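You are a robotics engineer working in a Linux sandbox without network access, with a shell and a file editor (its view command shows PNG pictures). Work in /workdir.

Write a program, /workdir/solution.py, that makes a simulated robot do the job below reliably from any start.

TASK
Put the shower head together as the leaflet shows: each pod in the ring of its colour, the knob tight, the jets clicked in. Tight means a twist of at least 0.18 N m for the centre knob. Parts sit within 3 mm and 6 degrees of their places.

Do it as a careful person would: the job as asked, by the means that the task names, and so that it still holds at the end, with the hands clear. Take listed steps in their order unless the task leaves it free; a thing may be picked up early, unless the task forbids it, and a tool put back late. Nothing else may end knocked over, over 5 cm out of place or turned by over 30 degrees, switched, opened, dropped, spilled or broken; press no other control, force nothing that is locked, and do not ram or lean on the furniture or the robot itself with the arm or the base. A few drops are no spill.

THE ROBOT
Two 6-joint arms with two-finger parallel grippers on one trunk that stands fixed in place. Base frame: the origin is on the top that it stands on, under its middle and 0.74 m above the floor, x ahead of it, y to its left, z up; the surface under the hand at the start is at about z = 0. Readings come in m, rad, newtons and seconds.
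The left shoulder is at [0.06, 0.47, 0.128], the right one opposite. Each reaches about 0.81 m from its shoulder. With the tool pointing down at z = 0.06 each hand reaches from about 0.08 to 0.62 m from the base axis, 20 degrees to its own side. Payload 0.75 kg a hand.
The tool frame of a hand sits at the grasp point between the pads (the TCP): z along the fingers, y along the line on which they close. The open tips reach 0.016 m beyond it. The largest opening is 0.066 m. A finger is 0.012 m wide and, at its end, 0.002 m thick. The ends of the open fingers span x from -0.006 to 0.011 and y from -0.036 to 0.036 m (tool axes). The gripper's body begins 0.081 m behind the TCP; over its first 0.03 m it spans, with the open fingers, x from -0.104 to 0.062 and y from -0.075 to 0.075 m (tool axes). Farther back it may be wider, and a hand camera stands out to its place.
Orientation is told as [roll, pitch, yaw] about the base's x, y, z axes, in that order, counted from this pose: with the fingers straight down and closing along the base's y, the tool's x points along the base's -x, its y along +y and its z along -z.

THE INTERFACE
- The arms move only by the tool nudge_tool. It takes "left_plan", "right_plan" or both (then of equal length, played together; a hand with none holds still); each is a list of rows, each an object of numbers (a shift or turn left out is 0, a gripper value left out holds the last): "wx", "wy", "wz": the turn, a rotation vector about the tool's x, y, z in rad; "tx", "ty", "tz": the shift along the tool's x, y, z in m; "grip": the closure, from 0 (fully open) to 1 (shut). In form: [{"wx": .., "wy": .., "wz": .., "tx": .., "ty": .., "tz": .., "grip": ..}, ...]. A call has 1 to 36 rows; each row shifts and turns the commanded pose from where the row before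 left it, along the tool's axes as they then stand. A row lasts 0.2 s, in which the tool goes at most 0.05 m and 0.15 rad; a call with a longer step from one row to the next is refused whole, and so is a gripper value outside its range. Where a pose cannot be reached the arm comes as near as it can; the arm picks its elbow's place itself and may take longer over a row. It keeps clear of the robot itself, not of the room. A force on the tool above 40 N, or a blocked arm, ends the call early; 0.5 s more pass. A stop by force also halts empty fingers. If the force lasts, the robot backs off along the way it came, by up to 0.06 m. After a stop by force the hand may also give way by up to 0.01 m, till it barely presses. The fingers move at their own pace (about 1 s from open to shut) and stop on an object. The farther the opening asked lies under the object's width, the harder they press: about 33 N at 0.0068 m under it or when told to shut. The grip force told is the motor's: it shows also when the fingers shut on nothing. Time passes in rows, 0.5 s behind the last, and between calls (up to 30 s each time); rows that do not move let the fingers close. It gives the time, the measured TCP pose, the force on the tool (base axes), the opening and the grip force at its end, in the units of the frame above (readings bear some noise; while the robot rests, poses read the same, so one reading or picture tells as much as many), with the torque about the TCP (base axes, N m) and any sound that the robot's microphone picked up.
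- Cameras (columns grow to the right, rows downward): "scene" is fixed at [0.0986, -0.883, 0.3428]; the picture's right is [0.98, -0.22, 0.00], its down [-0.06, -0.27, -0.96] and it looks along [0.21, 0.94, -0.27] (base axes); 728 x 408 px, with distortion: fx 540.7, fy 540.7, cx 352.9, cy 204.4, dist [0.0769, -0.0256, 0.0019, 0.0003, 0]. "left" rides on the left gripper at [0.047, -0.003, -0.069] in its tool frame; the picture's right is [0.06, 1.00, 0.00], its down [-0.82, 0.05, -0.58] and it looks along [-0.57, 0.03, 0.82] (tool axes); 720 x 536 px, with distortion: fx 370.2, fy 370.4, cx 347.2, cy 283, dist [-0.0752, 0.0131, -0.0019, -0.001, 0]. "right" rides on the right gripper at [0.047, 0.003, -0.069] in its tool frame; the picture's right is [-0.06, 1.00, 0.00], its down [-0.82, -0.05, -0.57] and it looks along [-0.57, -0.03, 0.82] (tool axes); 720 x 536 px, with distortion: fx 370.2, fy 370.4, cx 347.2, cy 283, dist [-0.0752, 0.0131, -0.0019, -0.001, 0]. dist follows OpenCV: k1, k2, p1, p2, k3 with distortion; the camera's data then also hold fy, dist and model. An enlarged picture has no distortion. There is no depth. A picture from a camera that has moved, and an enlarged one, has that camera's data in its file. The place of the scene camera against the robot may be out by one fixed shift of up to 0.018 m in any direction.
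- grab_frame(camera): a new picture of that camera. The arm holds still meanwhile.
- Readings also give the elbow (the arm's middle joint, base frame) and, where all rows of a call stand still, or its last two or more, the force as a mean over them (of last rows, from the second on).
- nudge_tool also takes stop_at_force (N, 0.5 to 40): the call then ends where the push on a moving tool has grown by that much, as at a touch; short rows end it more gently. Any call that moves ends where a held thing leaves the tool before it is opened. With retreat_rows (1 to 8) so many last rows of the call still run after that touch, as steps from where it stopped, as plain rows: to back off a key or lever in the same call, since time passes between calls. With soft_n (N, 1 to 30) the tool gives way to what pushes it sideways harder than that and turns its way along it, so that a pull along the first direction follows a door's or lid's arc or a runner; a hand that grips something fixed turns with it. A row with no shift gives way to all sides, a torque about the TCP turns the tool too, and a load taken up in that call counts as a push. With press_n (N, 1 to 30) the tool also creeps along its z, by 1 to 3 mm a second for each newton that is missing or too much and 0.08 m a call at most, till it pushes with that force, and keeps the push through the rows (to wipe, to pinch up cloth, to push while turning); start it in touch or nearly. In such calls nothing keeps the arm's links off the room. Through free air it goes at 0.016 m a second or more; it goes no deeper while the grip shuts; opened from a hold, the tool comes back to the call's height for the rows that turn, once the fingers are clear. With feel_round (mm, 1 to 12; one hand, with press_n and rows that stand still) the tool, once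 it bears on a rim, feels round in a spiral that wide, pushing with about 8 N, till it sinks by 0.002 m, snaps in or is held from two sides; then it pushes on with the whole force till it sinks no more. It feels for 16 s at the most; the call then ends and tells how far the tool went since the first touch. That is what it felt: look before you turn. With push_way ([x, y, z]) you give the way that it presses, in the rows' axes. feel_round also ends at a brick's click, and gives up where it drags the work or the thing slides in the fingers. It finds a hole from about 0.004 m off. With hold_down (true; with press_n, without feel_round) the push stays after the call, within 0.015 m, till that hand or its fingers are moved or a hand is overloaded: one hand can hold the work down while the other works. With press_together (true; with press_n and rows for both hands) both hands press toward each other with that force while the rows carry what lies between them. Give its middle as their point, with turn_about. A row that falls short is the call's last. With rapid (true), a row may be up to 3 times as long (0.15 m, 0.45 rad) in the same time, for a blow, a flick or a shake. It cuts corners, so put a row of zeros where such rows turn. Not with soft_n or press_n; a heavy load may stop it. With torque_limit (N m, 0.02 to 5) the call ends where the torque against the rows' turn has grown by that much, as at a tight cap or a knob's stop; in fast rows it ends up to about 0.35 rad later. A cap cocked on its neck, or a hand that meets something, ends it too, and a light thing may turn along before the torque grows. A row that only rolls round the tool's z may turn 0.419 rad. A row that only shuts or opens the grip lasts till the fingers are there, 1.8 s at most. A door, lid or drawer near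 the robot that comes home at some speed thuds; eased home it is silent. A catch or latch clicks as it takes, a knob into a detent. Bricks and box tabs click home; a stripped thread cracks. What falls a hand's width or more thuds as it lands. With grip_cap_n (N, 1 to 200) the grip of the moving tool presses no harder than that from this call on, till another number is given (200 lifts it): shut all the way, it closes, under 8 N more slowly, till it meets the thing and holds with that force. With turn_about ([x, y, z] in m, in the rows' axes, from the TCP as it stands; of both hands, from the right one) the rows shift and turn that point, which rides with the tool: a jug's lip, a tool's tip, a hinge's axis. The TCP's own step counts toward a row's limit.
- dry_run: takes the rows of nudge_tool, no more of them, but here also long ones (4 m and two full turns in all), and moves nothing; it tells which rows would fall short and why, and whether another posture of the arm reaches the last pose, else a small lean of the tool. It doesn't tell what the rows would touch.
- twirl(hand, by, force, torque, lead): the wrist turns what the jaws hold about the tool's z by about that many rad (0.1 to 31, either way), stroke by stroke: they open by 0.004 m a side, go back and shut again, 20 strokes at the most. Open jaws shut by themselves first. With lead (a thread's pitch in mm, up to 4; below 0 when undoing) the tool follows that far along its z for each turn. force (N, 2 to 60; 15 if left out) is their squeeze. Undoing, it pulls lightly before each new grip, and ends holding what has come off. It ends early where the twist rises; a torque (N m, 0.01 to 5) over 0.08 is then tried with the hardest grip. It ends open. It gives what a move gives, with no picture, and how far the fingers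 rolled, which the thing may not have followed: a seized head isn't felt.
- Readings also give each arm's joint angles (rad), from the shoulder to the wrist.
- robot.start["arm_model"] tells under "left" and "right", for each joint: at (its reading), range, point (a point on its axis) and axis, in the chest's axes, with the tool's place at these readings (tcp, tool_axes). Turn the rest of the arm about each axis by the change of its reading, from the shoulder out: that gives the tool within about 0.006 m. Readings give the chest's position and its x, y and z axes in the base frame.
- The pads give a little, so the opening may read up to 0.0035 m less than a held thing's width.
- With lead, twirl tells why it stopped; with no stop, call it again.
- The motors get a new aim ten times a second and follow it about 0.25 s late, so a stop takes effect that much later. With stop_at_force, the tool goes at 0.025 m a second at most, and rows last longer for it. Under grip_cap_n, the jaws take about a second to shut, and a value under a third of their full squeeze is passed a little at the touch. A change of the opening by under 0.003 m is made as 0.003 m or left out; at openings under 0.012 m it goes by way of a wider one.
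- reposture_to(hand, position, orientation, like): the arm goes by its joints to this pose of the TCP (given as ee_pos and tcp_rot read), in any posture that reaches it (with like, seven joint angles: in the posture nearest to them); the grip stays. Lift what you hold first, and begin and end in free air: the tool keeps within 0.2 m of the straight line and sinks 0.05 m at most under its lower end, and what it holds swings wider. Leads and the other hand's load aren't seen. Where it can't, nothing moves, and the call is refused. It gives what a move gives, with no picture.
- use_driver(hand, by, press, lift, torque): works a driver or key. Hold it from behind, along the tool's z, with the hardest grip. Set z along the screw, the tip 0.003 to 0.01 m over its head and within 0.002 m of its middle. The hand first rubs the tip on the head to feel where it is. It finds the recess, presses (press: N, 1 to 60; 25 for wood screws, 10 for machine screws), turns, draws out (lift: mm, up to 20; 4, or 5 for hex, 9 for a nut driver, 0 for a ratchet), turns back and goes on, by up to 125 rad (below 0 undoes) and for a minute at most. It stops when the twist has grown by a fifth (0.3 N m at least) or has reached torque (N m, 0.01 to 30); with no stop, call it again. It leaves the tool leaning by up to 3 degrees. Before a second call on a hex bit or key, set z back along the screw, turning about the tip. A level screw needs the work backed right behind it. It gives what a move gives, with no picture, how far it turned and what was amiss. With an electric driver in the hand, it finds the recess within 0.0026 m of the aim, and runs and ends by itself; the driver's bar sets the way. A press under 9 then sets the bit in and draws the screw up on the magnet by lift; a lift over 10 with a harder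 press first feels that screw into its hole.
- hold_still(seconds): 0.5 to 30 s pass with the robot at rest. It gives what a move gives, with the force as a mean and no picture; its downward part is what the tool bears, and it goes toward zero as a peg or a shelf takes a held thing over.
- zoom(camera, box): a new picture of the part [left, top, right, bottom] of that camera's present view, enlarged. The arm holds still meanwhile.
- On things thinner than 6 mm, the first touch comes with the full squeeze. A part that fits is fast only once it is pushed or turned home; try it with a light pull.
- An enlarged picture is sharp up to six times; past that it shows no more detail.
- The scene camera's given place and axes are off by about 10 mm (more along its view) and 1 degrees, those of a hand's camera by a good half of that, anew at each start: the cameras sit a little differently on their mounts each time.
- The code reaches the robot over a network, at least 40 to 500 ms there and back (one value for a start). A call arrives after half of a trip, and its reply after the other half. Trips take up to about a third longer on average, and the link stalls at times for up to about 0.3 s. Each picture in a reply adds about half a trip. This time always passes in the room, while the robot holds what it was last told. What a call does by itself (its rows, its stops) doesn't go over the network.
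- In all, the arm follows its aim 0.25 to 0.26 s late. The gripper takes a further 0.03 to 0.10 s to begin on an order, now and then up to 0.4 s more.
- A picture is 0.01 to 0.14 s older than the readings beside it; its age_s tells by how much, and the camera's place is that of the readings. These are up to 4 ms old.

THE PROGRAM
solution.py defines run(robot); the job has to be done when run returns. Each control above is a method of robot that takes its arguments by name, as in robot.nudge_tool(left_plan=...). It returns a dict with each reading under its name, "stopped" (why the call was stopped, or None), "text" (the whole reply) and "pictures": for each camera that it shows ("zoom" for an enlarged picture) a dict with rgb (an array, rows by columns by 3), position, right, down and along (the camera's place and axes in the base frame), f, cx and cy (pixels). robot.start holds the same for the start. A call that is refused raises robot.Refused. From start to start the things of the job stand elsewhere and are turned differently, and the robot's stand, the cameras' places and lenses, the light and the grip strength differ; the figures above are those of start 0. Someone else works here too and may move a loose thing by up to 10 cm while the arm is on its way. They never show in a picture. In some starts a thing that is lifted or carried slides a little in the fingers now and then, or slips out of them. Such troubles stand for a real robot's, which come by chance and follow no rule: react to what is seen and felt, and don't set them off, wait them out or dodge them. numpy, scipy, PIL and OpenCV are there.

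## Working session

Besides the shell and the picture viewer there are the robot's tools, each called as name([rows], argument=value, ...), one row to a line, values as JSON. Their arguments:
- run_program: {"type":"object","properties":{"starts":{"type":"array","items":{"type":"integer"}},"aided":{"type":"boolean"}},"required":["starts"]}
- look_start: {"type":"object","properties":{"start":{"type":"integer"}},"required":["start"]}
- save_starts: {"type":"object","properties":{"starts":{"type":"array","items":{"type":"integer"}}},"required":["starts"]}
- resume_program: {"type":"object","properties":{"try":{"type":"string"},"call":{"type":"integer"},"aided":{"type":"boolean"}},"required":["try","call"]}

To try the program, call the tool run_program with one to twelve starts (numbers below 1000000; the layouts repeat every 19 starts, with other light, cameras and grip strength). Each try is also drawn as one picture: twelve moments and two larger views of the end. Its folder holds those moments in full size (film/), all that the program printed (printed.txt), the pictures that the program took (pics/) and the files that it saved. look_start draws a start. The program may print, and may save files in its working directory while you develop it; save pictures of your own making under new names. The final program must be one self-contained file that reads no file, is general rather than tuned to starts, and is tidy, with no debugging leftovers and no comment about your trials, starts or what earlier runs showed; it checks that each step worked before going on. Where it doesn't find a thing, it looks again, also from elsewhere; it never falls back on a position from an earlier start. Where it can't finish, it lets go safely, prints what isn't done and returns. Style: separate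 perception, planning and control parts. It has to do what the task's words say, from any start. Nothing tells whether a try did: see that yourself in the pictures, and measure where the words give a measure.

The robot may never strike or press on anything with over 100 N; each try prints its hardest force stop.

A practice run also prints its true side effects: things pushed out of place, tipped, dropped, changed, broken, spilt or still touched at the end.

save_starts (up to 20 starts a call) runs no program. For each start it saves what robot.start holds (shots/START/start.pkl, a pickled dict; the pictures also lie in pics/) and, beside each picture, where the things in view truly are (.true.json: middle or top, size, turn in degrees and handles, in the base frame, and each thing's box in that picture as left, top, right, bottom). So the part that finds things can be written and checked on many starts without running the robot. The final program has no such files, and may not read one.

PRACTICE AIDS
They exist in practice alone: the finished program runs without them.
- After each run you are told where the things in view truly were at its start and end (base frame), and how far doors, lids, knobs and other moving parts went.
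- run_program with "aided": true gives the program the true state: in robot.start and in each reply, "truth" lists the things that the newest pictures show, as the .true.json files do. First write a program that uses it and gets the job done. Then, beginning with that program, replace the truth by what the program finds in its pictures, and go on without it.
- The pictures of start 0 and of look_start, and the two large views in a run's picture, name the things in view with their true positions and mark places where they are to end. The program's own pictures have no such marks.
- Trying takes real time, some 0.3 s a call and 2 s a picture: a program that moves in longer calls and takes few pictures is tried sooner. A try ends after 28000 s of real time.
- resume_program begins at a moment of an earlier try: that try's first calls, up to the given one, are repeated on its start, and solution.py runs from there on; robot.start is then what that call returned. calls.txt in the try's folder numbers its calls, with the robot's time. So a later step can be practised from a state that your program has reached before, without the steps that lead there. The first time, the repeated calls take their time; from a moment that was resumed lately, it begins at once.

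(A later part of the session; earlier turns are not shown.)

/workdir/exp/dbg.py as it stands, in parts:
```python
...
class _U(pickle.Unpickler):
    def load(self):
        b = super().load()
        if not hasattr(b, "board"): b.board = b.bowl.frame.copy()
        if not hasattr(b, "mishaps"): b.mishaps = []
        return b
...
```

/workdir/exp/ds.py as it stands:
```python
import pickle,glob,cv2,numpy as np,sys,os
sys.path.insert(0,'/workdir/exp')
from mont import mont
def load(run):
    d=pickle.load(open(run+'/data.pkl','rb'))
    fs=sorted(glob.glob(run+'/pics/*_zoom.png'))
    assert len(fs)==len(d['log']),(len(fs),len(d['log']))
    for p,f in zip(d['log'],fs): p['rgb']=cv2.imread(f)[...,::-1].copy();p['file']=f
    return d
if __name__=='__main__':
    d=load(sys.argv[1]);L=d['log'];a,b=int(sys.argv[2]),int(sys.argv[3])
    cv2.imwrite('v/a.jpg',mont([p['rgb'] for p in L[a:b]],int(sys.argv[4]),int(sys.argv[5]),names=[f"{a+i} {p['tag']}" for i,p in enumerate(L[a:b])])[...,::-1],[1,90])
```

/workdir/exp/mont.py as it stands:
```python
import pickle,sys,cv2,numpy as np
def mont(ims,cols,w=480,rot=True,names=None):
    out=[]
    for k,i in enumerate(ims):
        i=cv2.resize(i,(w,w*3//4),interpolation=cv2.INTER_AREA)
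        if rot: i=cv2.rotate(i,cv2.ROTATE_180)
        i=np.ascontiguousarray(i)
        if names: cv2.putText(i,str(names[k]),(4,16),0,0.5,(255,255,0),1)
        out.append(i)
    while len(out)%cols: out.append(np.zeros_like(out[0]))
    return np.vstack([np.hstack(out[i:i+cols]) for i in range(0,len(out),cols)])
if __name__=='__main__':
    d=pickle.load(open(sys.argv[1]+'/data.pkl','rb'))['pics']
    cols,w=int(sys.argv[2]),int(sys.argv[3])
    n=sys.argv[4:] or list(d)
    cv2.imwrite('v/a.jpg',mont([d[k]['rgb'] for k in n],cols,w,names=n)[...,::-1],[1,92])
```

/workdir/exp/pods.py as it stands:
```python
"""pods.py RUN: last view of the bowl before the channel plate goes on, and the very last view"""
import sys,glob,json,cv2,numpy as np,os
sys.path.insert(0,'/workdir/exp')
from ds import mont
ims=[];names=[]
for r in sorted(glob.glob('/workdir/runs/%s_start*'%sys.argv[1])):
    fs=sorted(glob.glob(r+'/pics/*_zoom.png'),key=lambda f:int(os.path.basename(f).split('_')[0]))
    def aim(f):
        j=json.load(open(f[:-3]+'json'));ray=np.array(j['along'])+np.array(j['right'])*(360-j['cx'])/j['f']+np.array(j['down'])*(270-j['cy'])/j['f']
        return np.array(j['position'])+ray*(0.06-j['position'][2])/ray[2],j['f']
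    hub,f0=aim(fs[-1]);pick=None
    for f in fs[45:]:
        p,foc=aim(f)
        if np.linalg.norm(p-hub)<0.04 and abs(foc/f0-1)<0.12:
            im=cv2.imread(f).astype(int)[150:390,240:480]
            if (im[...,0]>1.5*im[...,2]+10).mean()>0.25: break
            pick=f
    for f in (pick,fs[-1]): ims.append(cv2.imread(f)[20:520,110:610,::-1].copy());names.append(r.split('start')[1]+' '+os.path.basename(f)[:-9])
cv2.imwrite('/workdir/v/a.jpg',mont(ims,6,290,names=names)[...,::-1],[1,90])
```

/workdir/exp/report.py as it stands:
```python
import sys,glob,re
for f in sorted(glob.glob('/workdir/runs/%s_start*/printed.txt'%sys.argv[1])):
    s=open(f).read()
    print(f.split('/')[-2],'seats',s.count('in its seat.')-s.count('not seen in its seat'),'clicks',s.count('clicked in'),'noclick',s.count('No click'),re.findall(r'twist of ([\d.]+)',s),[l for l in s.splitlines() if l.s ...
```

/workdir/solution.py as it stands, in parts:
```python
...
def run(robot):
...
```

View /workdir/v/a.jpg

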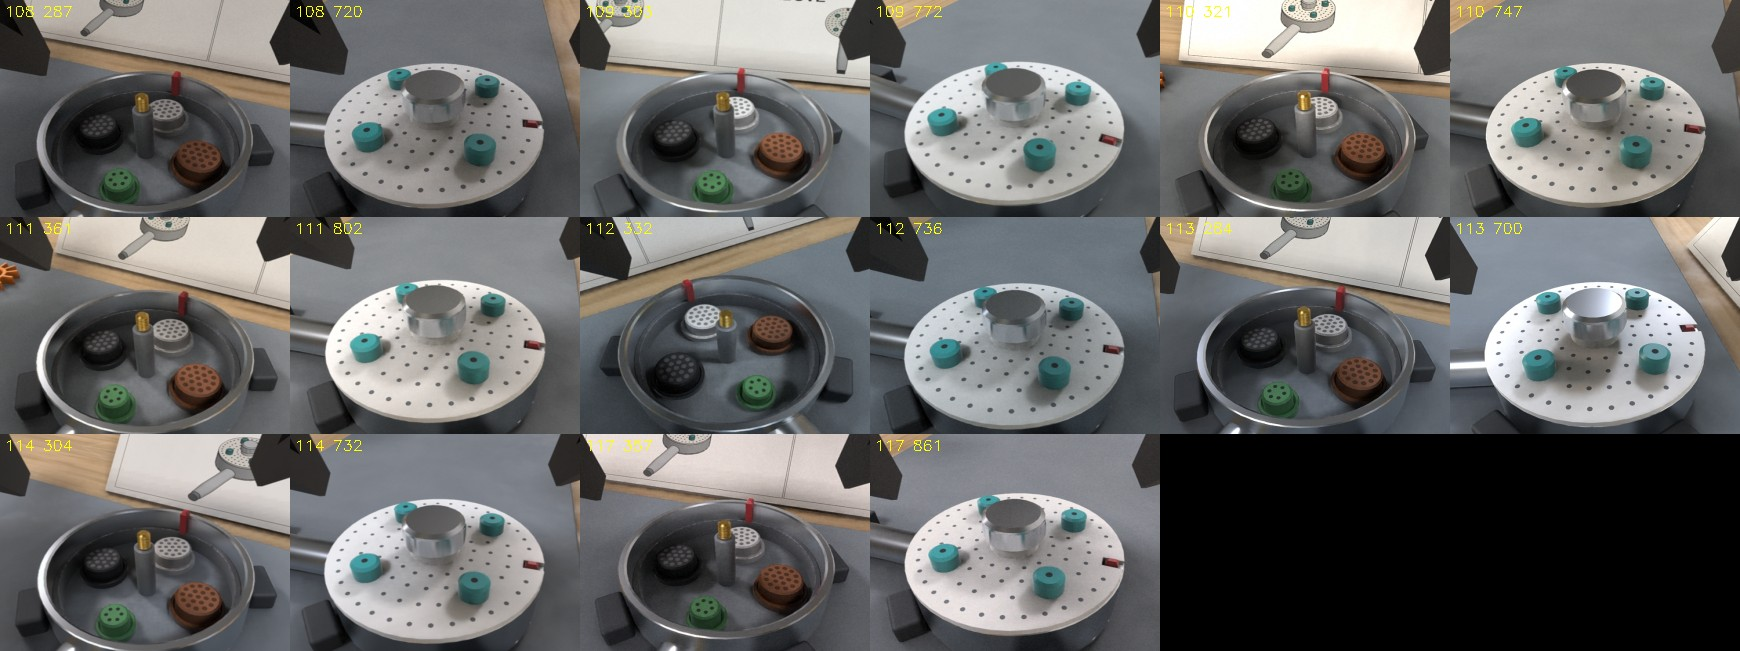

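run_program(starts=[115,116,118,2001,2004,2005,2006,2007])

```text
start 115: the program ran to its end; ended at 2188 s after 765 calls; force stops 0; side effects: none; picture: runs/025_start115/film.png
truly, at the start (base frame, m): clay bead pod middle [0.229, 0.204, 0.02], turned 124.0 degrees; mineral bead pod middle [0.192, 0.089, 0.008], turned 20.0 degrees; carbon bead pod middle [0.191, 0.161, 0.008], turned -8.0 degrees; flow limiter middle [0.412, -0.185, 0.02], turned -135.0 degrees; channel plate middle [0.382, 0.218, 0.02], turned -54.0 degrees; massage rotor middle [0.326, 0.032, 0.018], turned -173.0 degrees; spray plate middle [0.367, -0.28, 0.019], turned 153.0 degrees; jet nozzle middle [0.325, 0.111, 0.02], turned 97.0 degrees; jet nozzle middle [0.272, -0.166, 0.02], turned -58.0 degrees; jet nozzle middle [0.275, -0.3, 0.022], turned -90.0 degrees; jet nozzle middle [0.275, -0.345, 0.022], turned -90.0 degrees; centre knob middle [0.337, -0.387, 0.021], turned -13.0 degrees; shower head body middle [0.354, -0.07, 0.044], turned -90.0 degrees; shower head parts board middle [0.36, -0.07, 0.015], turned -90.0 degrees; shower head leaflet middle [0.616, 0.014, 0.133], turned -91.0 degrees; small yellow t-shirt middle [0.295, 0.417, 0.03], its own corners (two of the hem, then the upper outer ends) [[0.241, 0.401, 0.001], [0.254, 0.463, 0.001], [0.277, 0.512, 0.001], [0.34, 0.399, 0.001]], the middle of its top edge [0.283, 0.468, 0.033], 21% lying open
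truly, at the end (base frame, m): clay bead pod middle [0.417, -0.099, 0.026], turned 149.0 degrees; flow limiter middle [0.388, -0.07, 0.026], turned 136.0 degrees; channel plate middle [0.417, -0.07, 0.042], turned -90.0 degrees; massage rotor middle [0.418, -0.07, 0.044], turned -158.0 degrees; spray plate middle [0.417, -0.07, 0.058], turned -91.0 degrees; jet nozzle middle [0.393, -0.045, 0.059], turned 31.0 degrees; jet nozzle middle [0.441, -0.046, 0.059], turned -56.0 degrees; jet nozzle middle [0.441, -0.094, 0.059], turned -22.0 degrees; jet nozzle middle [0.392, -0.093, 0.059], turned -89.0 degrees; centre knob middle [0.417, -0.07, 0.073], turned -24.0 degrees; small yellow t-shirt middle [0.295, 0.417, 0.03], its own corners (two of the hem, then the upper outer ends) [[0.241, 0.401, 0.001], [0.254, 0.463, 0.001], [0.277, 0.512, 0.001], [0.34, 0.399, 0.001]], the middle of its top edge [0.283, 0.468, 0.033], 21% lying open; shower head body middle [0.356, -0.07, 0.044], turned -90.0 degrees; shower head parts board middle [0.36, -0.07, 0.015], turned -90.0 degrees
Setback with the flow limiter: it is no longer where it was.
The flow limiter is in its seat.
The white pod is in its seat.
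The black pod is in its seat.
The brown pod is in its seat.
The channel plate is in its seat.
The rotor is in its seat.
The spray plate is in its seat.
The knob resists a twist of 0.36 N m.
The centre knob is in its seat.
The jet clicked in.
The jet is in its seat.
The jet clicked in.
The jet is in its seat.
The jet clicked in.
The jet is in its seat.
The jet clicked in.
The jet is in its seat.
The shower head is put together.

start 116: the program ran to its end; ended at 2100 s after 707 calls; force stops 0; side effects: none; picture: runs/025_start116/film.png
truly, at the start (base frame, m): clay bead pod middle [0.228, 0.08, 0.02], turned 59.0 degrees; mineral bead pod middle [0.192, -0.174, 0.008], turned 28.0 degrees; carbon bead pod middle [0.188, 0.226, 0.008], turned -128.0 degrees; flow limiter middle [0.459, 0.031, 0.02], turned 66.0 degrees; channel plate middle [0.429, 0.267, 0.019], turned 103.0 degrees; massage rotor middle [0.4, 0.129, 0.018], turned -132.0 degrees; spray plate middle [0.361, -0.24, 0.019], turned 161.0 degrees; jet nozzle middle [0.275, -0.21, 0.022], turned -90.0 degrees; jet nozzle middle [0.24, -0.395, 0.02], turned 162.0 degrees; jet nozzle middle [0.188, -0.22, 0.008], turned 42.0 degrees; jet nozzle middle [0.314, -0.331, 0.02], turned -169.0 degrees; centre knob middle [0.474, -0.388, 0.021], turned 101.0 degrees; shower head body middle [0.354, -0.07, 0.044], turned -90.0 degrees; shower head parts board middle [0.36, -0.07, 0.015], turned -90.0 degrees; shower head leaflet middle [0.613, -0.143, 0.133], turned -91.0 degrees; small yellow t-shirt middle [0.295, 0.417, 0.03], its own corners (two of the hem, then the upper outer ends) [[0.241, 0.401, 0.001], [0.254, 0.463, 0.001], [0.277, 0.512, 0.001], [0.34, 0.399, 0.001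]], the middle of its top edge [0.283, 0.468, 0.033], 21% lying open
truly, at the end (base frame, m): flow limiter middle [0.386, -0.071, 0.026], turned -137.0 degrees; channel plate middle [0.415, -0.071, 0.042], turned -90.0 degrees; massage rotor middle [0.414, -0.071, 0.044], turned -148.0 degrees; spray plate middle [0.415, -0.071, 0.058], turned -91.0 degrees; jet nozzle middle [0.39, -0.095, 0.059], turned -90.0 degrees; jet nozzle middle [0.391, -0.046, 0.059], turned -128.0 degrees; jet nozzle middle [0.438, -0.095, 0.059], turned 72.0 degrees; jet nozzle middle [0.439, -0.047, 0.059], turned -164.0 degrees; centre knob middle [0.415, -0.071, 0.073], turned 116.0 degrees; small yellow t-shirt middle [0.295, 0.417, 0.03], its own corners (two of the hem, then the upper outer ends) [[0.241, 0.401, 0.001], [0.254, 0.463, 0.001], [0.277, 0.512, 0.001], [0.34, 0.399, 0.001]], the middle of its top edge [0.283, 0.468, 0.033], 21% lying open; hand towel middle [0.116, -0.659, 0.433], its own corners [[-0.005, -0.662, 0.305], [0.234, -0.669, 0.307], [0.232, -0.646, 0.315], [-0.002, -0.651, 0.316]], 6% lying open; shower head body middle [0.354, -0.07, 0.044], turned -91.0 degrees; shower head parts board middle [0.36, -0.07, 0.015], turned -90.0 degrees; shower head leaflet middle [0.613, -0.143, 0.133], turned -91.0 degrees
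The flow limiter is in its seat.
The white pod is in its seat.
The black pod is in its seat.
The brown pod is in its seat.
The channel plate is in its seat.
The rotor is in its seat.
The spray plate is in its seat.
Setback with the centre knob: it is no longer where it was.
The knob resists a twist of 0.32 N m.
The centre knob is in its seat.
The jet clicked in.
The jet is in its seat.
The jet clicked in.
The jet is in its seat.
The jet clicked in.
The jet is in its seat.
The jet clicked in.
The jet is in its seat.
The shower head is put together.

start 118: the program ran to its end; ended at 1971 s after 727 calls; force stops 0; side effects: none; picture: runs/025_start118/film.png
truly, at the start (base frame, m): clay bead pod middle [0.193, 0.195, 0.008], turned 27.0 degrees; mineral bead pod middle [0.192, 0.119, 0.008], turned 72.0 degrees; carbon bead pod middle [0.246, 0.259, 0.02], turned 95.0 degrees; flow limiter middle [0.313, 0.106, 0.02], turned 176.0 degrees; channel plate middle [0.342, 0.25, 0.02], turned -33.0 degrees; massage rotor middle [0.374, 0.067, 0.018], turned -113.0 degrees; spray plate middle [0.365, -0.228, 0.019], turned -156.0 degrees; jet nozzle middle [0.483, 0.032, 0.02], turned 93.0 degrees; jet nozzle middle [0.241, -0.16, 0.02], turned -123.0 degrees; jet nozzle middle [0.233, -0.227, 0.02], turned 0.0 degrees; jet nozzle middle [0.307, -0.319, 0.02], turned 107.0 degrees; centre knob middle [0.479, -0.333, 0.021], turned -62.0 degrees; shower head body middle [0.354, -0.07, 0.044], turned -90.0 degrees; shower head parts board middle [0.36, -0.07, 0.015], turned -90.0 degrees; shower head leaflet middle [0.631, -0.079, 0.133], turned -89.0 degrees; small yellow t-shirt middle [0.295, 0.417, 0.03], its own corners (two of the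 hem, then the upper outer ends) [[0.241, 0.401, 0.001], [0.254, 0.463, 0.001], [0.277, 0.512, 0.001], [0.34, 0.399, 0.001]], the middle of its top edge [0.283, 0.468, 0.033], 21% lying open
truly, at the end (base frame, m): carbon bead pod middle [0.415, -0.042, 0.026], turned 101.0 degrees; flow limiter middle [0.386, -0.071, 0.026], turned -109.0 degrees; channel plate middle [0.415, -0.071, 0.042], turned -91.0 degrees; massage rotor middle [0.415, -0.072, 0.044], turned -136.0 degrees; spray plate middle [0.415, -0.071, 0.058], turned -90.0 degrees; jet nozzle middle [0.391, -0.095, 0.059], turned 82.0 degrees; jet nozzle middle [0.391, -0.047, 0.059], turned -67.0 degrees; jet nozzle middle [0.439, -0.095, 0.059], turned 68.0 degrees; jet nozzle middle [0.439, -0.047, 0.059], turned 109.0 degrees; centre knob middle [0.415, -0.071, 0.073], turned 158.0 degrees; small yellow t-shirt middle [0.295, 0.417, 0.03], its own corners (two of the hem, then the upper outer ends) [[0.241, 0.401, 0.001], [0.254, 0.463, 0.001], [0.277, 0.512, 0.001], [0.34, 0.399, 0.001]], the middle of its top edge [0.283, 0.468, 0.033], 21% lying open; shower head body middle [0.354, -0.07, 0.044], turned -91.0 degrees; shower head parts board middle [0.36, -0.07, 0.015], turned -90.0 degrees
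Setback in looking over the bench: the pictures for the calibration do not agree.
The flow limiter is in its seat.
The white pod is in its seat.
The black pod is in its seat.
The brown pod is in its seat.
The channel plate is in its seat.
The rotor is in its seat.
The spray plate is in its seat.
The knob resists a twist of 0.34 N m.
The centre knob is in its seat.
The jet clicked in.
The jet is in its seat.
The jet clicked in.
The jet is in its seat.
The jet clicked in.
The jet is in its seat.
The jet clicked in.
The jet is in its seat.
The shower head is put together.

start 2001: the program ran to its end; ended at 2119 s after 738 calls; force stops 0; side effects: none; picture: runs/025_start2001/film.png
truly, at the start (base frame, m): clay bead pod middle [0.174, 0.204, 0.008], turned 120.0 degrees; mineral bead pod middle [0.2, 0.224, 0.008], turned 167.0 degrees; carbon bead pod middle [0.228, 0.075, 0.02], turned 21.0 degrees; flow limiter middle [0.277, 0.102, 0.02], turned -138.0 degrees; channel plate middle [0.358, 0.19, 0.02], turned -11.0 degrees; massage rotor middle [0.474, 0.055, 0.018], turned -166.0 degrees; spray plate middle [0.428, -0.197, 0.019], turned -80.0 degrees; jet nozzle middle [0.47, -0.287, 0.02], turned -106.0 degrees; jet nozzle middle [0.266, -0.377, 0.02], turned -60.0 degrees; jet nozzle middle [0.243, -0.232, 0.02], turned -158.0 degrees; jet nozzle middle [0.422, -0.381, 0.02], turned -88.0 degrees; centre knob middle [0.47, -0.367, 0.021], turned 70.0 degrees; shower head body middle [0.354, -0.07, 0.044], turned -90.0 degrees; shower head parts board middle [0.36, -0.07, 0.015], turned -90.0 degrees; shower head leaflet middle [0.634, -0.027, 0.133], turned -91.0 degrees; small yellow t-shirt middle [0.295, 0.417, 0.03],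 its own corners (two of the hem, then the upper outer ends) [[0.241, 0.401, 0.001], [0.253, 0.463, 0.001], [0.277, 0.513, 0.001], [0.34, 0.399, 0.001]], the middle of its top edge [0.283, 0.468, 0.033], 21% lying open
truly, at the end (base frame, m): flow limiter middle [0.388, -0.07, 0.026], turned -40.0 degrees; channel plate middle [0.417, -0.07, 0.042], turned -91.0 degrees; massage rotor middle [0.417, -0.07, 0.044], turned -136.0 degrees; spray plate middle [0.417, -0.07, 0.058], turned -90.0 degrees; jet nozzle middle [0.441, -0.094, 0.059], turned -157.0 degrees; jet nozzle middle [0.441, -0.046, 0.059], turned -62.0 degrees; jet nozzle middle [0.393, -0.094, 0.059], turned -160.0 degrees; jet nozzle middle [0.393, -0.046, 0.059], turned -125.0 degrees; centre knob middle [0.417, -0.07, 0.073], turned -40.0 degrees; small yellow t-shirt middle [0.295, 0.417, 0.03], its own corners (two of the hem, then the upper outer ends) [[0.241, 0.401, 0.001], [0.253, 0.463, 0.001], [0.277, 0.513, 0.001], [0.34, 0.399, 0.001]], the middle of its top edge [0.283, 0.468, 0.033], 21% lying open; hand towel middle [0.116, -0.658, 0.433], its own corners [[-0.005, -0.662, 0.305], [0.234, -0.669, 0.307], [0.232, -0.646, 0.315], [-0.002, -0.651, 0.316]], 6% lying open; shower head body middle [0.355, -0.07, 0.044], turned -90.0 degrees; shower head parts board middle [0.36, -0.07, 0.015], turned -90.0 degrees
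The flow limiter is in its seat.
The white pod is in its seat.
The black pod is in its seat.
The brown pod is in its seat.
The channel plate is in its seat.
The rotor is in its seat.
The spray plate is in its seat.
The knob resists a twist of 0.34 N m.
The centre knob is in its seat.
The jet clicked in.
The jet is in its seat.
The jet clicked in.
The jet is in its seat.
The jet clicked in.
The jet is in its seat.
The jet clicked in.
The jet is in its seat.
The shower head is put together.

start 2004: the program ran to its end; ended at 1706 s after 638 calls; force stops 0; side effects: none; picture: runs/025_start2004/film.png
truly, at the start (base frame, m): clay bead pod middle [0.182, -0.176, 0.008], turned -177.0 degrees; mineral bead pod middle [0.212, 0.151, 0.012], turned 172.0 degrees; carbon bead pod middle [0.183, 0.058, 0.008], turned 126.0 degrees; flow limiter middle [0.379, 0.013, 0.02], turned -63.0 degrees; channel plate middle [0.42, 0.165, 0.02], turned -84.0 degrees; massage rotor middle [0.372, 0.075, 0.018], turned -90.0 degrees; spray plate middle [0.405, -0.225, 0.019], turned -90.0 degrees; jet nozzle middle [0.298, -0.217, 0.02], turned 35.0 degrees; jet nozzle middle [0.279, -0.418, 0.006], turned 40.0 degrees; jet nozzle middle [0.239, -0.194, 0.02], turned 115.0 degrees; jet nozzle middle [0.323, -0.304, 0.02], turned 123.0 degrees; centre knob middle [0.43, -0.36, 0.021], turned 2.0 degrees; small yellow t-shirt middle [0.295, 0.417, 0.03], its own corners (two of the hem, then the upper outer ends) [[0.241, 0.401, 0.001], [0.253, 0.463, 0.001], [0.277, 0.513, 0.001], [0.34, 0.399, 0.001]], the middle of its top edge [0.283, 0.468, 0.033], 21% lying open; shower head body middle [0.354, -0.07, 0.044], turned -90.0 degrees; shower head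 parts board middle [0.36, -0.07, 0.015], turned -90.0 degrees; shower head leaflet middle [0.619, -0.114, 0.133], turned -87.0 degrees
truly, at the end (base frame, m): channel plate middle [0.416, -0.07, 0.042], turned -90.0 degrees; spray plate middle [0.416, -0.07, 0.058], turned -90.0 degrees; jet nozzle middle [0.392, -0.046, 0.059], turned 12.0 degrees; jet nozzle middle [0.44, -0.094, 0.059], turned -16.0 degrees; jet nozzle middle [0.44, -0.046, 0.059], turned 84.0 degrees; jet nozzle middle [0.392, -0.094, 0.059], turned 123.0 degrees; centre knob middle [0.416, -0.07, 0.073], turned -7.0 degrees; small yellow t-shirt middle [0.295, 0.417, 0.03], its own corners (two of the hem, then the upper outer ends) [[0.241, 0.401, 0.001], [0.253, 0.463, 0.001], [0.277, 0.513, 0.001], [0.34, 0.399, 0.001]], the middle of its top edge [0.283, 0.468, 0.033], 21% lying open; shower head body middle [0.354, -0.07, 0.044], turned -90.0 degrees; shower head parts board middle [0.36, -0.07, 0.015], turned -90.0 degrees
The flow limiter is in its seat.
The white pod is in its seat.
The black pod is in its seat.
The brown pod is in its seat.
The channel plate is in its seat.
The rotor is in its seat.
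The spray plate is in its seat.
The knob resists a twist of 0.35 N m.
The centre knob is in its seat.
The jet clicked in.
The jet is in its seat.
The jet clicked in.
The jet is in its seat.
The jet clicked in.
The jet is in its seat.
The jet clicked in.
The jet is in its seat.
The shower head is put together.

start 2005: the program ran to its end; ended at 1957 s after 744 calls; force stops 0; side effects: none; picture: runs/025_start2005/film.png
truly, at the start (base frame, m): clay bead pod middle [0.177, 0.214, 0.008], turned -104.0 degrees; mineral bead pod middle [0.234, 0.059, 0.02], turned 106.0 degrees; carbon bead pod middle [0.231, 0.222, 0.02], turned 149.0 degrees; flow limiter middle [0.347, 0.137, 0.02], turned -102.0 degrees; channel plate middle [0.476, 0.222, 0.02], turned 116.0 degrees; massage rotor middle [0.385, 0.048, 0.018], turned -99.0 degrees; spray plate middle [0.366, -0.21, 0.019], turned -69.0 degrees; jet nozzle middle [0.33, 0.026, 0.02], turned 105.0 degrees; jet nozzle middle [0.266, -0.147, 0.02], turned -103.0 degrees; jet nozzle middle [0.195, -0.198, 0.008], turned 148.0 degrees; jet nozzle middle [0.449, -0.443, 0.006], turned -1.0 degrees; centre knob middle [0.44, -0.335, 0.021], turned 57.0 degrees; shower head body middle [0.354, -0.07, 0.044], turned -90.0 degrees; shower head parts board middle [0.36, -0.07, 0.015], turned -90.0 degrees; shower head leaflet middle [0.62, -0.07, 0.133], turned -90.0 degrees; small yellow t-shirt middle [0.295, 0.417, 0.03], its own corners (two of the hem, then the upper outer ends) [[0.241, 0.401, 0.001], [0.254, 0.463, 0.001], [0.277, 0.512, 0.001], [0.34, 0.399, 0.001]], the middle of its top edge [0.283, 0.468, 0.033], 21% lying open
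truly, at the end (base frame, m): flow limiter middle [0.388, -0.07, 0.026], turned -176.0 degrees; channel plate middle [0.417, -0.07, 0.042], turned -91.0 degrees; massage rotor middle [0.418, -0.07, 0.044], turned -99.0 degrees; spray plate middle [0.417, -0.07, 0.058], turned -89.0 degrees; jet nozzle middle [0.441, -0.046, 0.059], turned 102.0 degrees; jet nozzle middle [0.394, -0.095, 0.059], turned -104.0 degrees; jet nozzle middle [0.393, -0.047, 0.059], turned 173.0 degrees; jet nozzle middle [0.442, -0.094, 0.059], turned -15.0 degrees; centre knob middle [0.417, -0.07, 0.073], turned 46.0 degrees; small yellow t-shirt middle [0.295, 0.417, 0.03], its own corners (two of the hem, then the upper outer ends) [[0.241, 0.401, 0.001], [0.254, 0.463, 0.001], [0.277, 0.512, 0.001], [0.34, 0.399, 0.001]], the middle of its top edge [0.283, 0.468, 0.033], 21% lying open; hand towel middle [0.116, -0.659, 0.433], its own corners [[-0.005, -0.662, 0.305], [0.234, -0.669, 0.307], [0.232, -0.646, 0.315], [-0.002, -0.651, 0.316]], 6% lying open; shower head body middle [0.356, -0.07, 0.044], turned -90.0 degrees; shower head parts board middle [0.36, -0.07, 0.015], turned -90.0 degrees
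The flow limiter is in its seat.
The white pod is in its seat.
The black pod is in its seat.
The brown pod is in its seat.
The channel plate is in its seat.
The rotor is in its seat.
The spray plate is in its seat.
The knob resists a twist of 0.38 N m.
The centre knob is in its seat.
The jet clicked in.
The jet is in its seat.
The jet clicked in.
The jet is in its seat.
The jet clicked in.
The jet is in its seat.
Setback with the jet: it is not seen in its seat.
The jet clicked in.
The jet is in its seat.
The shower head is put together.

start 2006: the program ran to its end; ended at 1740 s after 644 calls; force stops 0; side effects: none; picture: runs/025_start2006/film.png
truly, at the start (base frame, m): clay bead pod middle [0.273, 0.126, 0.02], turned 22.0 degrees; mineral bead pod middle [0.177, 0.175, 0.008], turned 38.0 degrees; carbon bead pod middle [0.239, 0.197, 0.02], turned -78.0 degrees; flow limiter middle [0.319, 0.078, 0.02], turned -122.0 degrees; channel plate middle [0.399, 0.27, 0.018], turned 14.0 degrees; massage rotor middle [0.453, 0.022, 0.018], turned -95.0 degrees; spray plate middle [0.405, -0.225, 0.019], turned -90.0 degrees; jet nozzle middle [0.388, 0.018, 0.02], turned -75.0 degrees; jet nozzle middle [0.213, -0.206, 0.008], turned 107.0 degrees; jet nozzle middle [0.185, -0.234, 0.008], turned 95.0 degrees; jet nozzle middle [0.469, -0.386, 0.02], turned 153.0 degrees; centre knob middle [0.307, -0.409, 0.016], turned -19.0 degrees; shower head body middle [0.354, -0.07, 0.044], turned -90.0 degrees; shower head parts board middle [0.36, -0.07, 0.015], turned -90.0 degrees; shower head leaflet middle [0.616, -0.028, 0.133], turned -88.0 degrees; small yellow t-shirt middle [0.295, 0.417, 0.03], its own corners (two of the hem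, then the upper outer ends) [[0.241, 0.401, 0.001], [0.254, 0.463, 0.001], [0.277, 0.512, 0.001], [0.34, 0.399, 0.001]], the middle of its top edge [0.283, 0.468, 0.033], 21% lying open
truly, at the end (base frame, m): clay bead pod middle [0.415, -0.099, 0.026], turned -152.0 degrees; flow limiter middle [0.386, -0.07, 0.026], turned -17.0 degrees; channel plate middle [0.415, -0.07, 0.042], turned -90.0 degrees; massage rotor middle [0.415, -0.07, 0.044], turned -109.0 degrees; spray plate middle [0.415, -0.07, 0.058], turned -91.0 degrees; jet nozzle middle [0.44, -0.047, 0.059], turned -75.0 degrees; jet nozzle middle [0.439, -0.095, 0.059], turned 84.0 degrees; jet nozzle middle [0.392, -0.046, 0.059], turned 133.0 degrees; jet nozzle middle [0.391, -0.094, 0.059], turned 66.0 degrees; centre knob middle [0.415, -0.07, 0.073], turned 82.0 degrees; small yellow t-shirt middle [0.295, 0.417, 0.03], its own corners (two of the hem, then the upper outer ends) [[0.241, 0.401, 0.001], [0.254, 0.463, 0.001], [0.277, 0.512, 0.001], [0.34, 0.399, 0.001]], the middle of its top edge [0.283, 0.468, 0.033], 21% lying open; shower head body middle [0.354, -0.07, 0.044], turned -90.0 degrees; shower head parts board middle [0.36, -0.07, 0.015], turned -90.0 degrees
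The flow limiter is in its seat.
The white pod is in its seat.
Setback with the black pod: stopped in row 9 (left hand): the held thing left the tool; the commanded pose is now the measured one.
The black pod is in its seat.
The brown pod is in its seat.
The channel plate is in its seat.
The rotor is in its seat.
The spray plate is in its seat.
The knob resists a twist of 0.34 N m.
The centre knob is in its seat.
The jet clicked in.
The jet is in its seat.
The jet clicked in.
The jet is in its seat.
The jet clicked in.
The jet is in its seat.
The jet clicked in.
The jet is in its seat.
The shower head is put together.

start 2007: the program ran to its end; ended at 1771 s after 636 calls; force stops 0; side effects: none; picture: runs/025_start2007/film.png
truly, at the start (base frame, m): clay bead pod middle [0.197, 0.093, 0.008], turned -53.0 degrees; mineral bead pod middle [0.18, 0.157, 0.008], turned 12.0 degrees; carbon bead pod middle [0.199, 0.195, 0.008], turned 89.0 degrees; flow limiter middle [0.283, -0.154, 0.02], turned -37.0 degrees; channel plate middle [0.434, 0.221, 0.02], turned 150.0 degrees; massage rotor middle [0.343, 0.085, 0.018], turned 47.0 degrees; spray plate middle [0.379, -0.251, 0.019], turned -179.0 degrees; jet nozzle middle [0.314, 0.004, 0.02], turned 168.0 degrees; jet nozzle middle [0.275, -0.255, 0.022], turned -90.0 degrees; jet nozzle middle [0.275, -0.3, 0.022], turned -90.0 degrees; jet nozzle middle [0.315, -0.41, 0.008], turned 165.0 degrees; centre knob middle [0.307, -0.343, 0.021], turned 22.0 degrees; shower head body middle [0.354, -0.07, 0.044], turned -90.0 degrees; shower head parts board middle [0.36, -0.07, 0.015], turned -90.0 degrees; shower head leaflet middle [0.625, -0.088, 0.133], turned -87.0 degrees
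truly, at the end (base frame, m): carbon bead pod middle [0.416, -0.042, 0.026], turned 101.0 degrees; flow limiter middle [0.387, -0.07, 0.026], turned -82.0 degrees; massage rotor middle [0.416, -0.07, 0.044], turned 25.0 degrees; spray plate middle [0.416, -0.07, 0.058], turned -90.0 degrees; jet nozzle middle [0.44, -0.046, 0.059], turned 169.0 degrees; jet nozzle middle [0.44, -0.094, 0.059], turned -11.0 degrees; jet nozzle middle [0.392, -0.094, 0.059], turned -90.0 degrees; jet nozzle middle [0.392, -0.046, 0.059], turned -179.0 degrees; centre knob middle [0.416, -0.07, 0.073], turned 19.0 degrees; small yellow t-shirt middle [0.295, 0.417, 0.03], its own corners (two of the hem, then the upper outer ends) [[0.241, 0.401, 0.001], [0.253, 0.463, 0.001], [0.277, 0.513, 0.001], [0.34, 0.399, 0.001]], the middle of its top edge [0.283, 0.468, 0.033], 21% lying open; shower head body middle [0.355, -0.07, 0.044], turned -90.0 degrees; shower head parts board middle [0.36, -0.07, 0.015], turned -90.0 degrees
The flow limiter is in its seat.
The white pod is in its seat.
The black pod is in its seat.
The brown pod is in its seat.
The channel plate is in its seat.
The rotor is in its seat.
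The spray plate is in its seat.
The knob resists a twist of 0.33 N m.
The centre knob is in its seat.
The jet clicked in.
The jet is in its seat.
The jet clicked in.
The jet is in its seat.
The jet clicked in.
The jet is in its seat.
The jet clicked in.
The jet is in its seat.
The shower head is put together.
```

```bash
cd /workdir && python exp/report.py 025 && python exp/pods.py 025 && cat > exp/strip.py <<'EOF'
"""strip.py out cols width run:from:to ... (indices into the zoom pictures)"""
import sys,glob,cv2,os
sys.path.insert(0,'/workdir/exp')
from ds import mont
ims=[];names=[]
for a in sys.argv[4:]:
    r,lo,hi=a.split(':')
    fs=sorted(glob.glob('/workdir/runs/%s/pics/*_zoom.png'%r),key=lambda f:int(os.path.basename(f).split('_')[0]))
    for k,f in list(enumerate(fs))[int(lo):int(hi) if hi else None]:
        ims.append(cv2.imread(f)[...,::-1].copy());names.append('%s #%d'%(r.split('start')[1],k))
cv2.imwrite('/workdir/v/'+sys.argv[1],mont(ims,int(sys.argv[2]),int(sys.argv[3]),names=names)[...,::-1],[1,88])
EOF
python exp/strip.py b.jpg 6 290 025_start2005:-24: ; python exp/strip.py c.jpg 7 250 025_start118:18:46
```

```text
025_start115 seats 12 clicks 4 noclick 0 ['0.36'] ['Setback with the flow limiter: it is no longer where it was.']
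025_start116 seats 12 clicks 4 noclick 0 ['0.32'] ['Setback with the centre knob: it is no longer where it was.']
025_start118 seats 12 clicks 4 noclick 0 ['0.34'] ['Setback in looking over the bench: the pictures for the calibration do not agree.']
025_start2001 seats 12 clicks 4 noclick 0 ['0.34'] []
025_start2004 seats 12 clicks 4 noclick 0 ['0.35'] []
025_start2005 seats 12 clicks 4 noclick 0 ['0.38'] ['Setback with the jet: it is not seen in its seat.']
025_start2006 seats 12 clicks 4 noclick 0 ['0.34'] ['Setback with the black pod: stopped in row 9 (left hand): the held thing left the tool; the commanded pose is now the measured one.']
025_start2007 seats 12 clicks 4 noclick 0 ['0.33'] []
```

View /workdir/v/a.jpg

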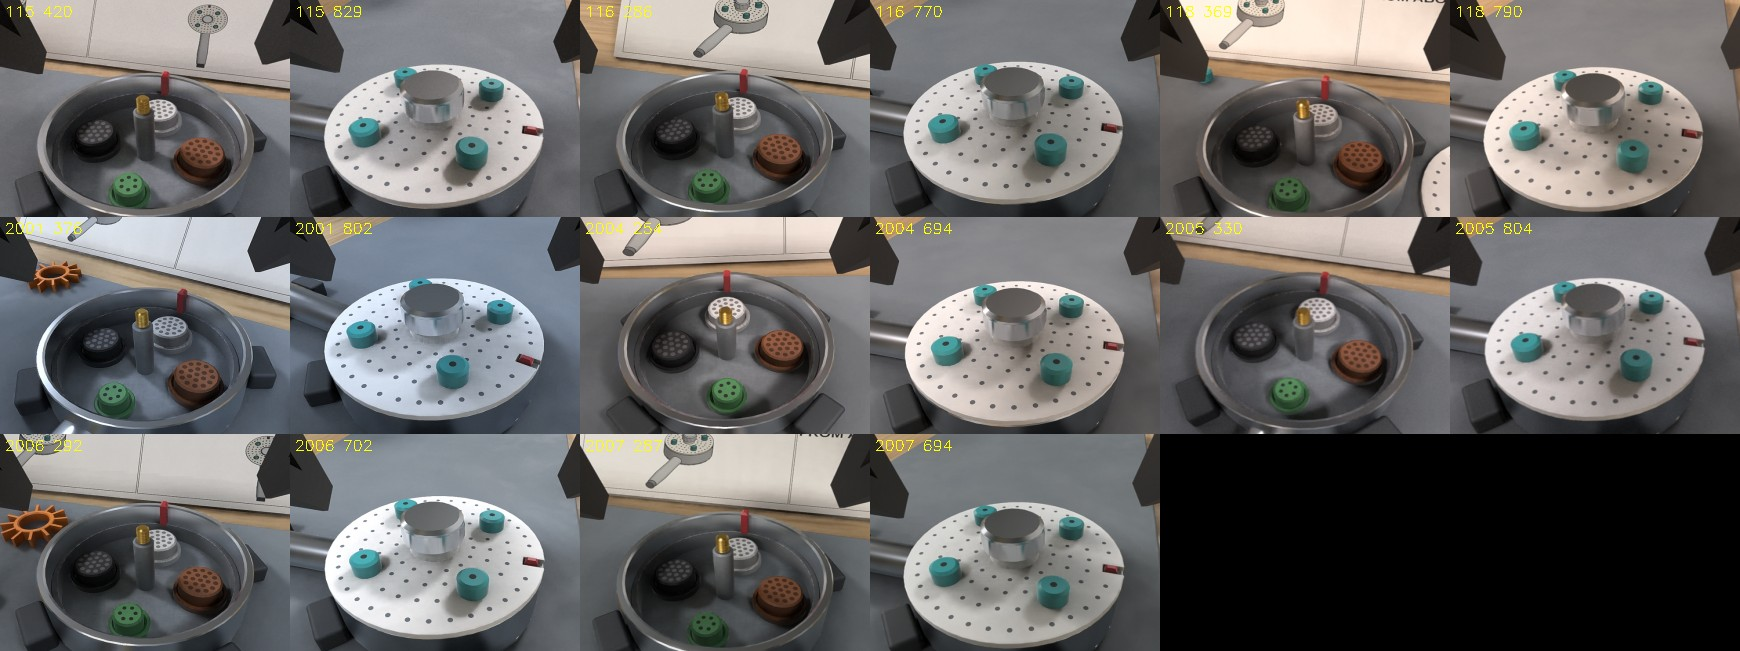

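View /workdir/v/b.jpg

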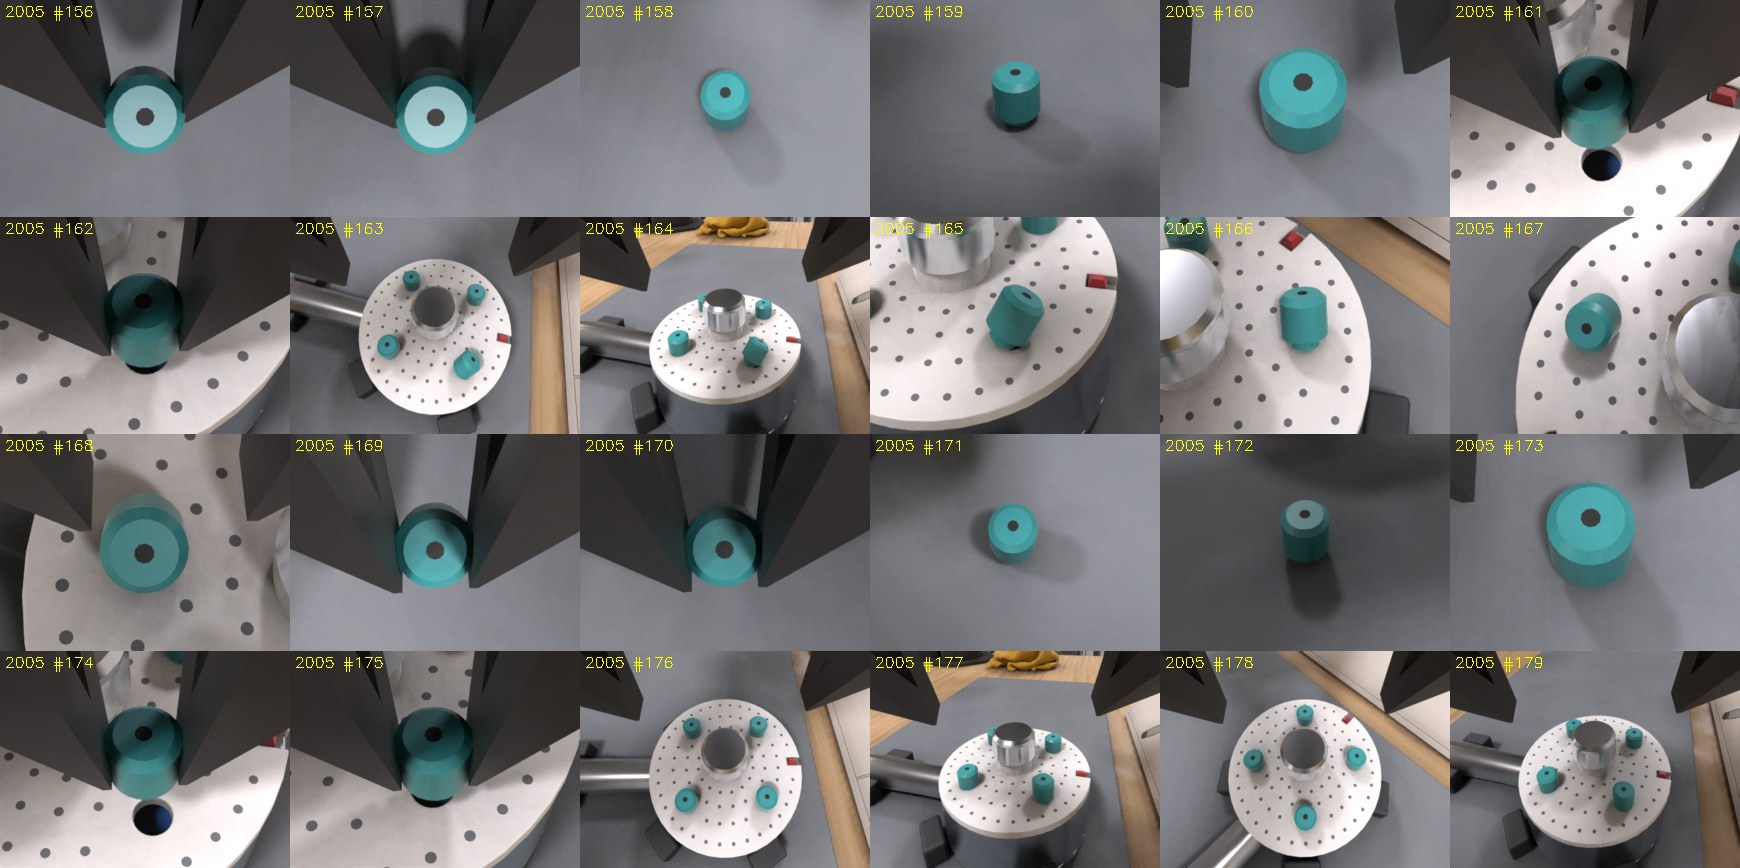

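View /workdir/v/c.jpg

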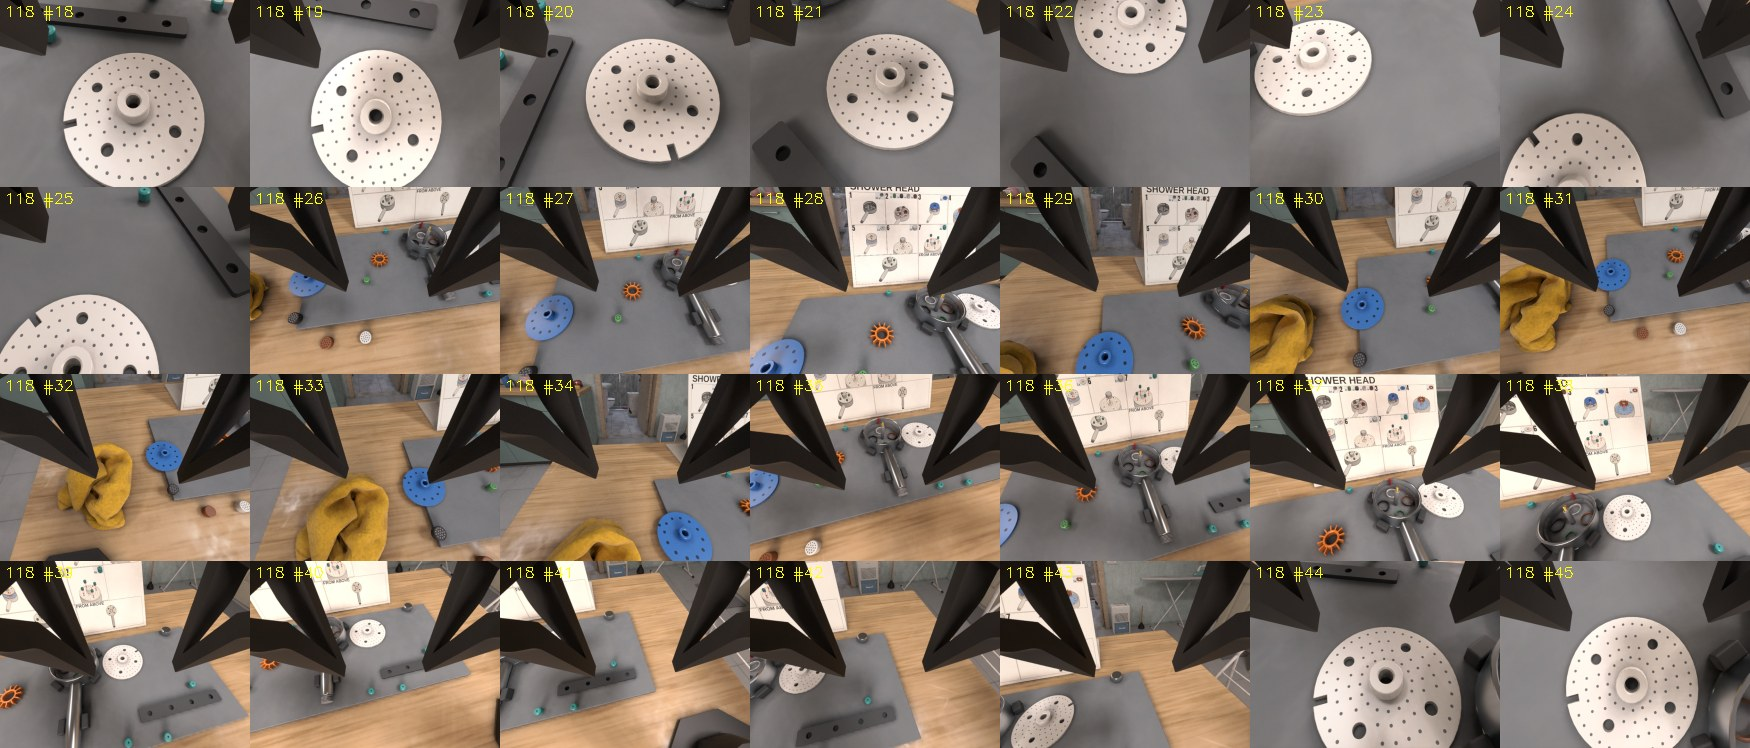

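```bash
cd /workdir && python - <<'EOF'
import glob,json,os,subprocess
args=[]
for r in ('024_start111','024_start117','025_start115','025_start116','025_start2006'):
    fs=sorted(glob.glob('runs/%s/pics/*_zoom.json'%r),key=lambda f:int(os.path.basename(f).split('_')[0]))
    F=[json.load(open(f))['f'] for f in fs]
    k=[k for k in range(20,len(F)) if abs(F[k]-F[0])<12 and abs(F[k-1]-F[0])>=12]
    print(r,'new surveys begin at',k)
    if k: args.append('%s:%d:%d'%(r,k[0]-8,k[0]))
subprocess.run(['python','exp/strip.py','b.jpg','8','215',*args])
subprocess.run(['python','exp/strip.py','c.jpg','7','230','025_start2006:63:84'])
EOF
cmp solution.py runs/025_start115/solution.py && echo unchanged; grep -n -i -E "trial|earlier run|start [0-9]|debug|open\(|import " solution.py
```

```text
024_start111 new surveys begin at [61]
024_start117 new surveys begin at [56]
025_start115 new surveys begin at [49]
025_start116 new surveys begin at [116]
025_start2006 new surveys begin at []
unchanged
7:import copy
8:import re
9:from contextlib import suppress
10:from dataclasses import dataclass, field, replace
11:from functools import cached_property
12:from itertools import permutations, product
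14:import cv2
15:import numpy as np
16:from scipy import ndimage
17:from scipy.optimize import least_squares
18:from scipy.spatial.transform import Rotation
```

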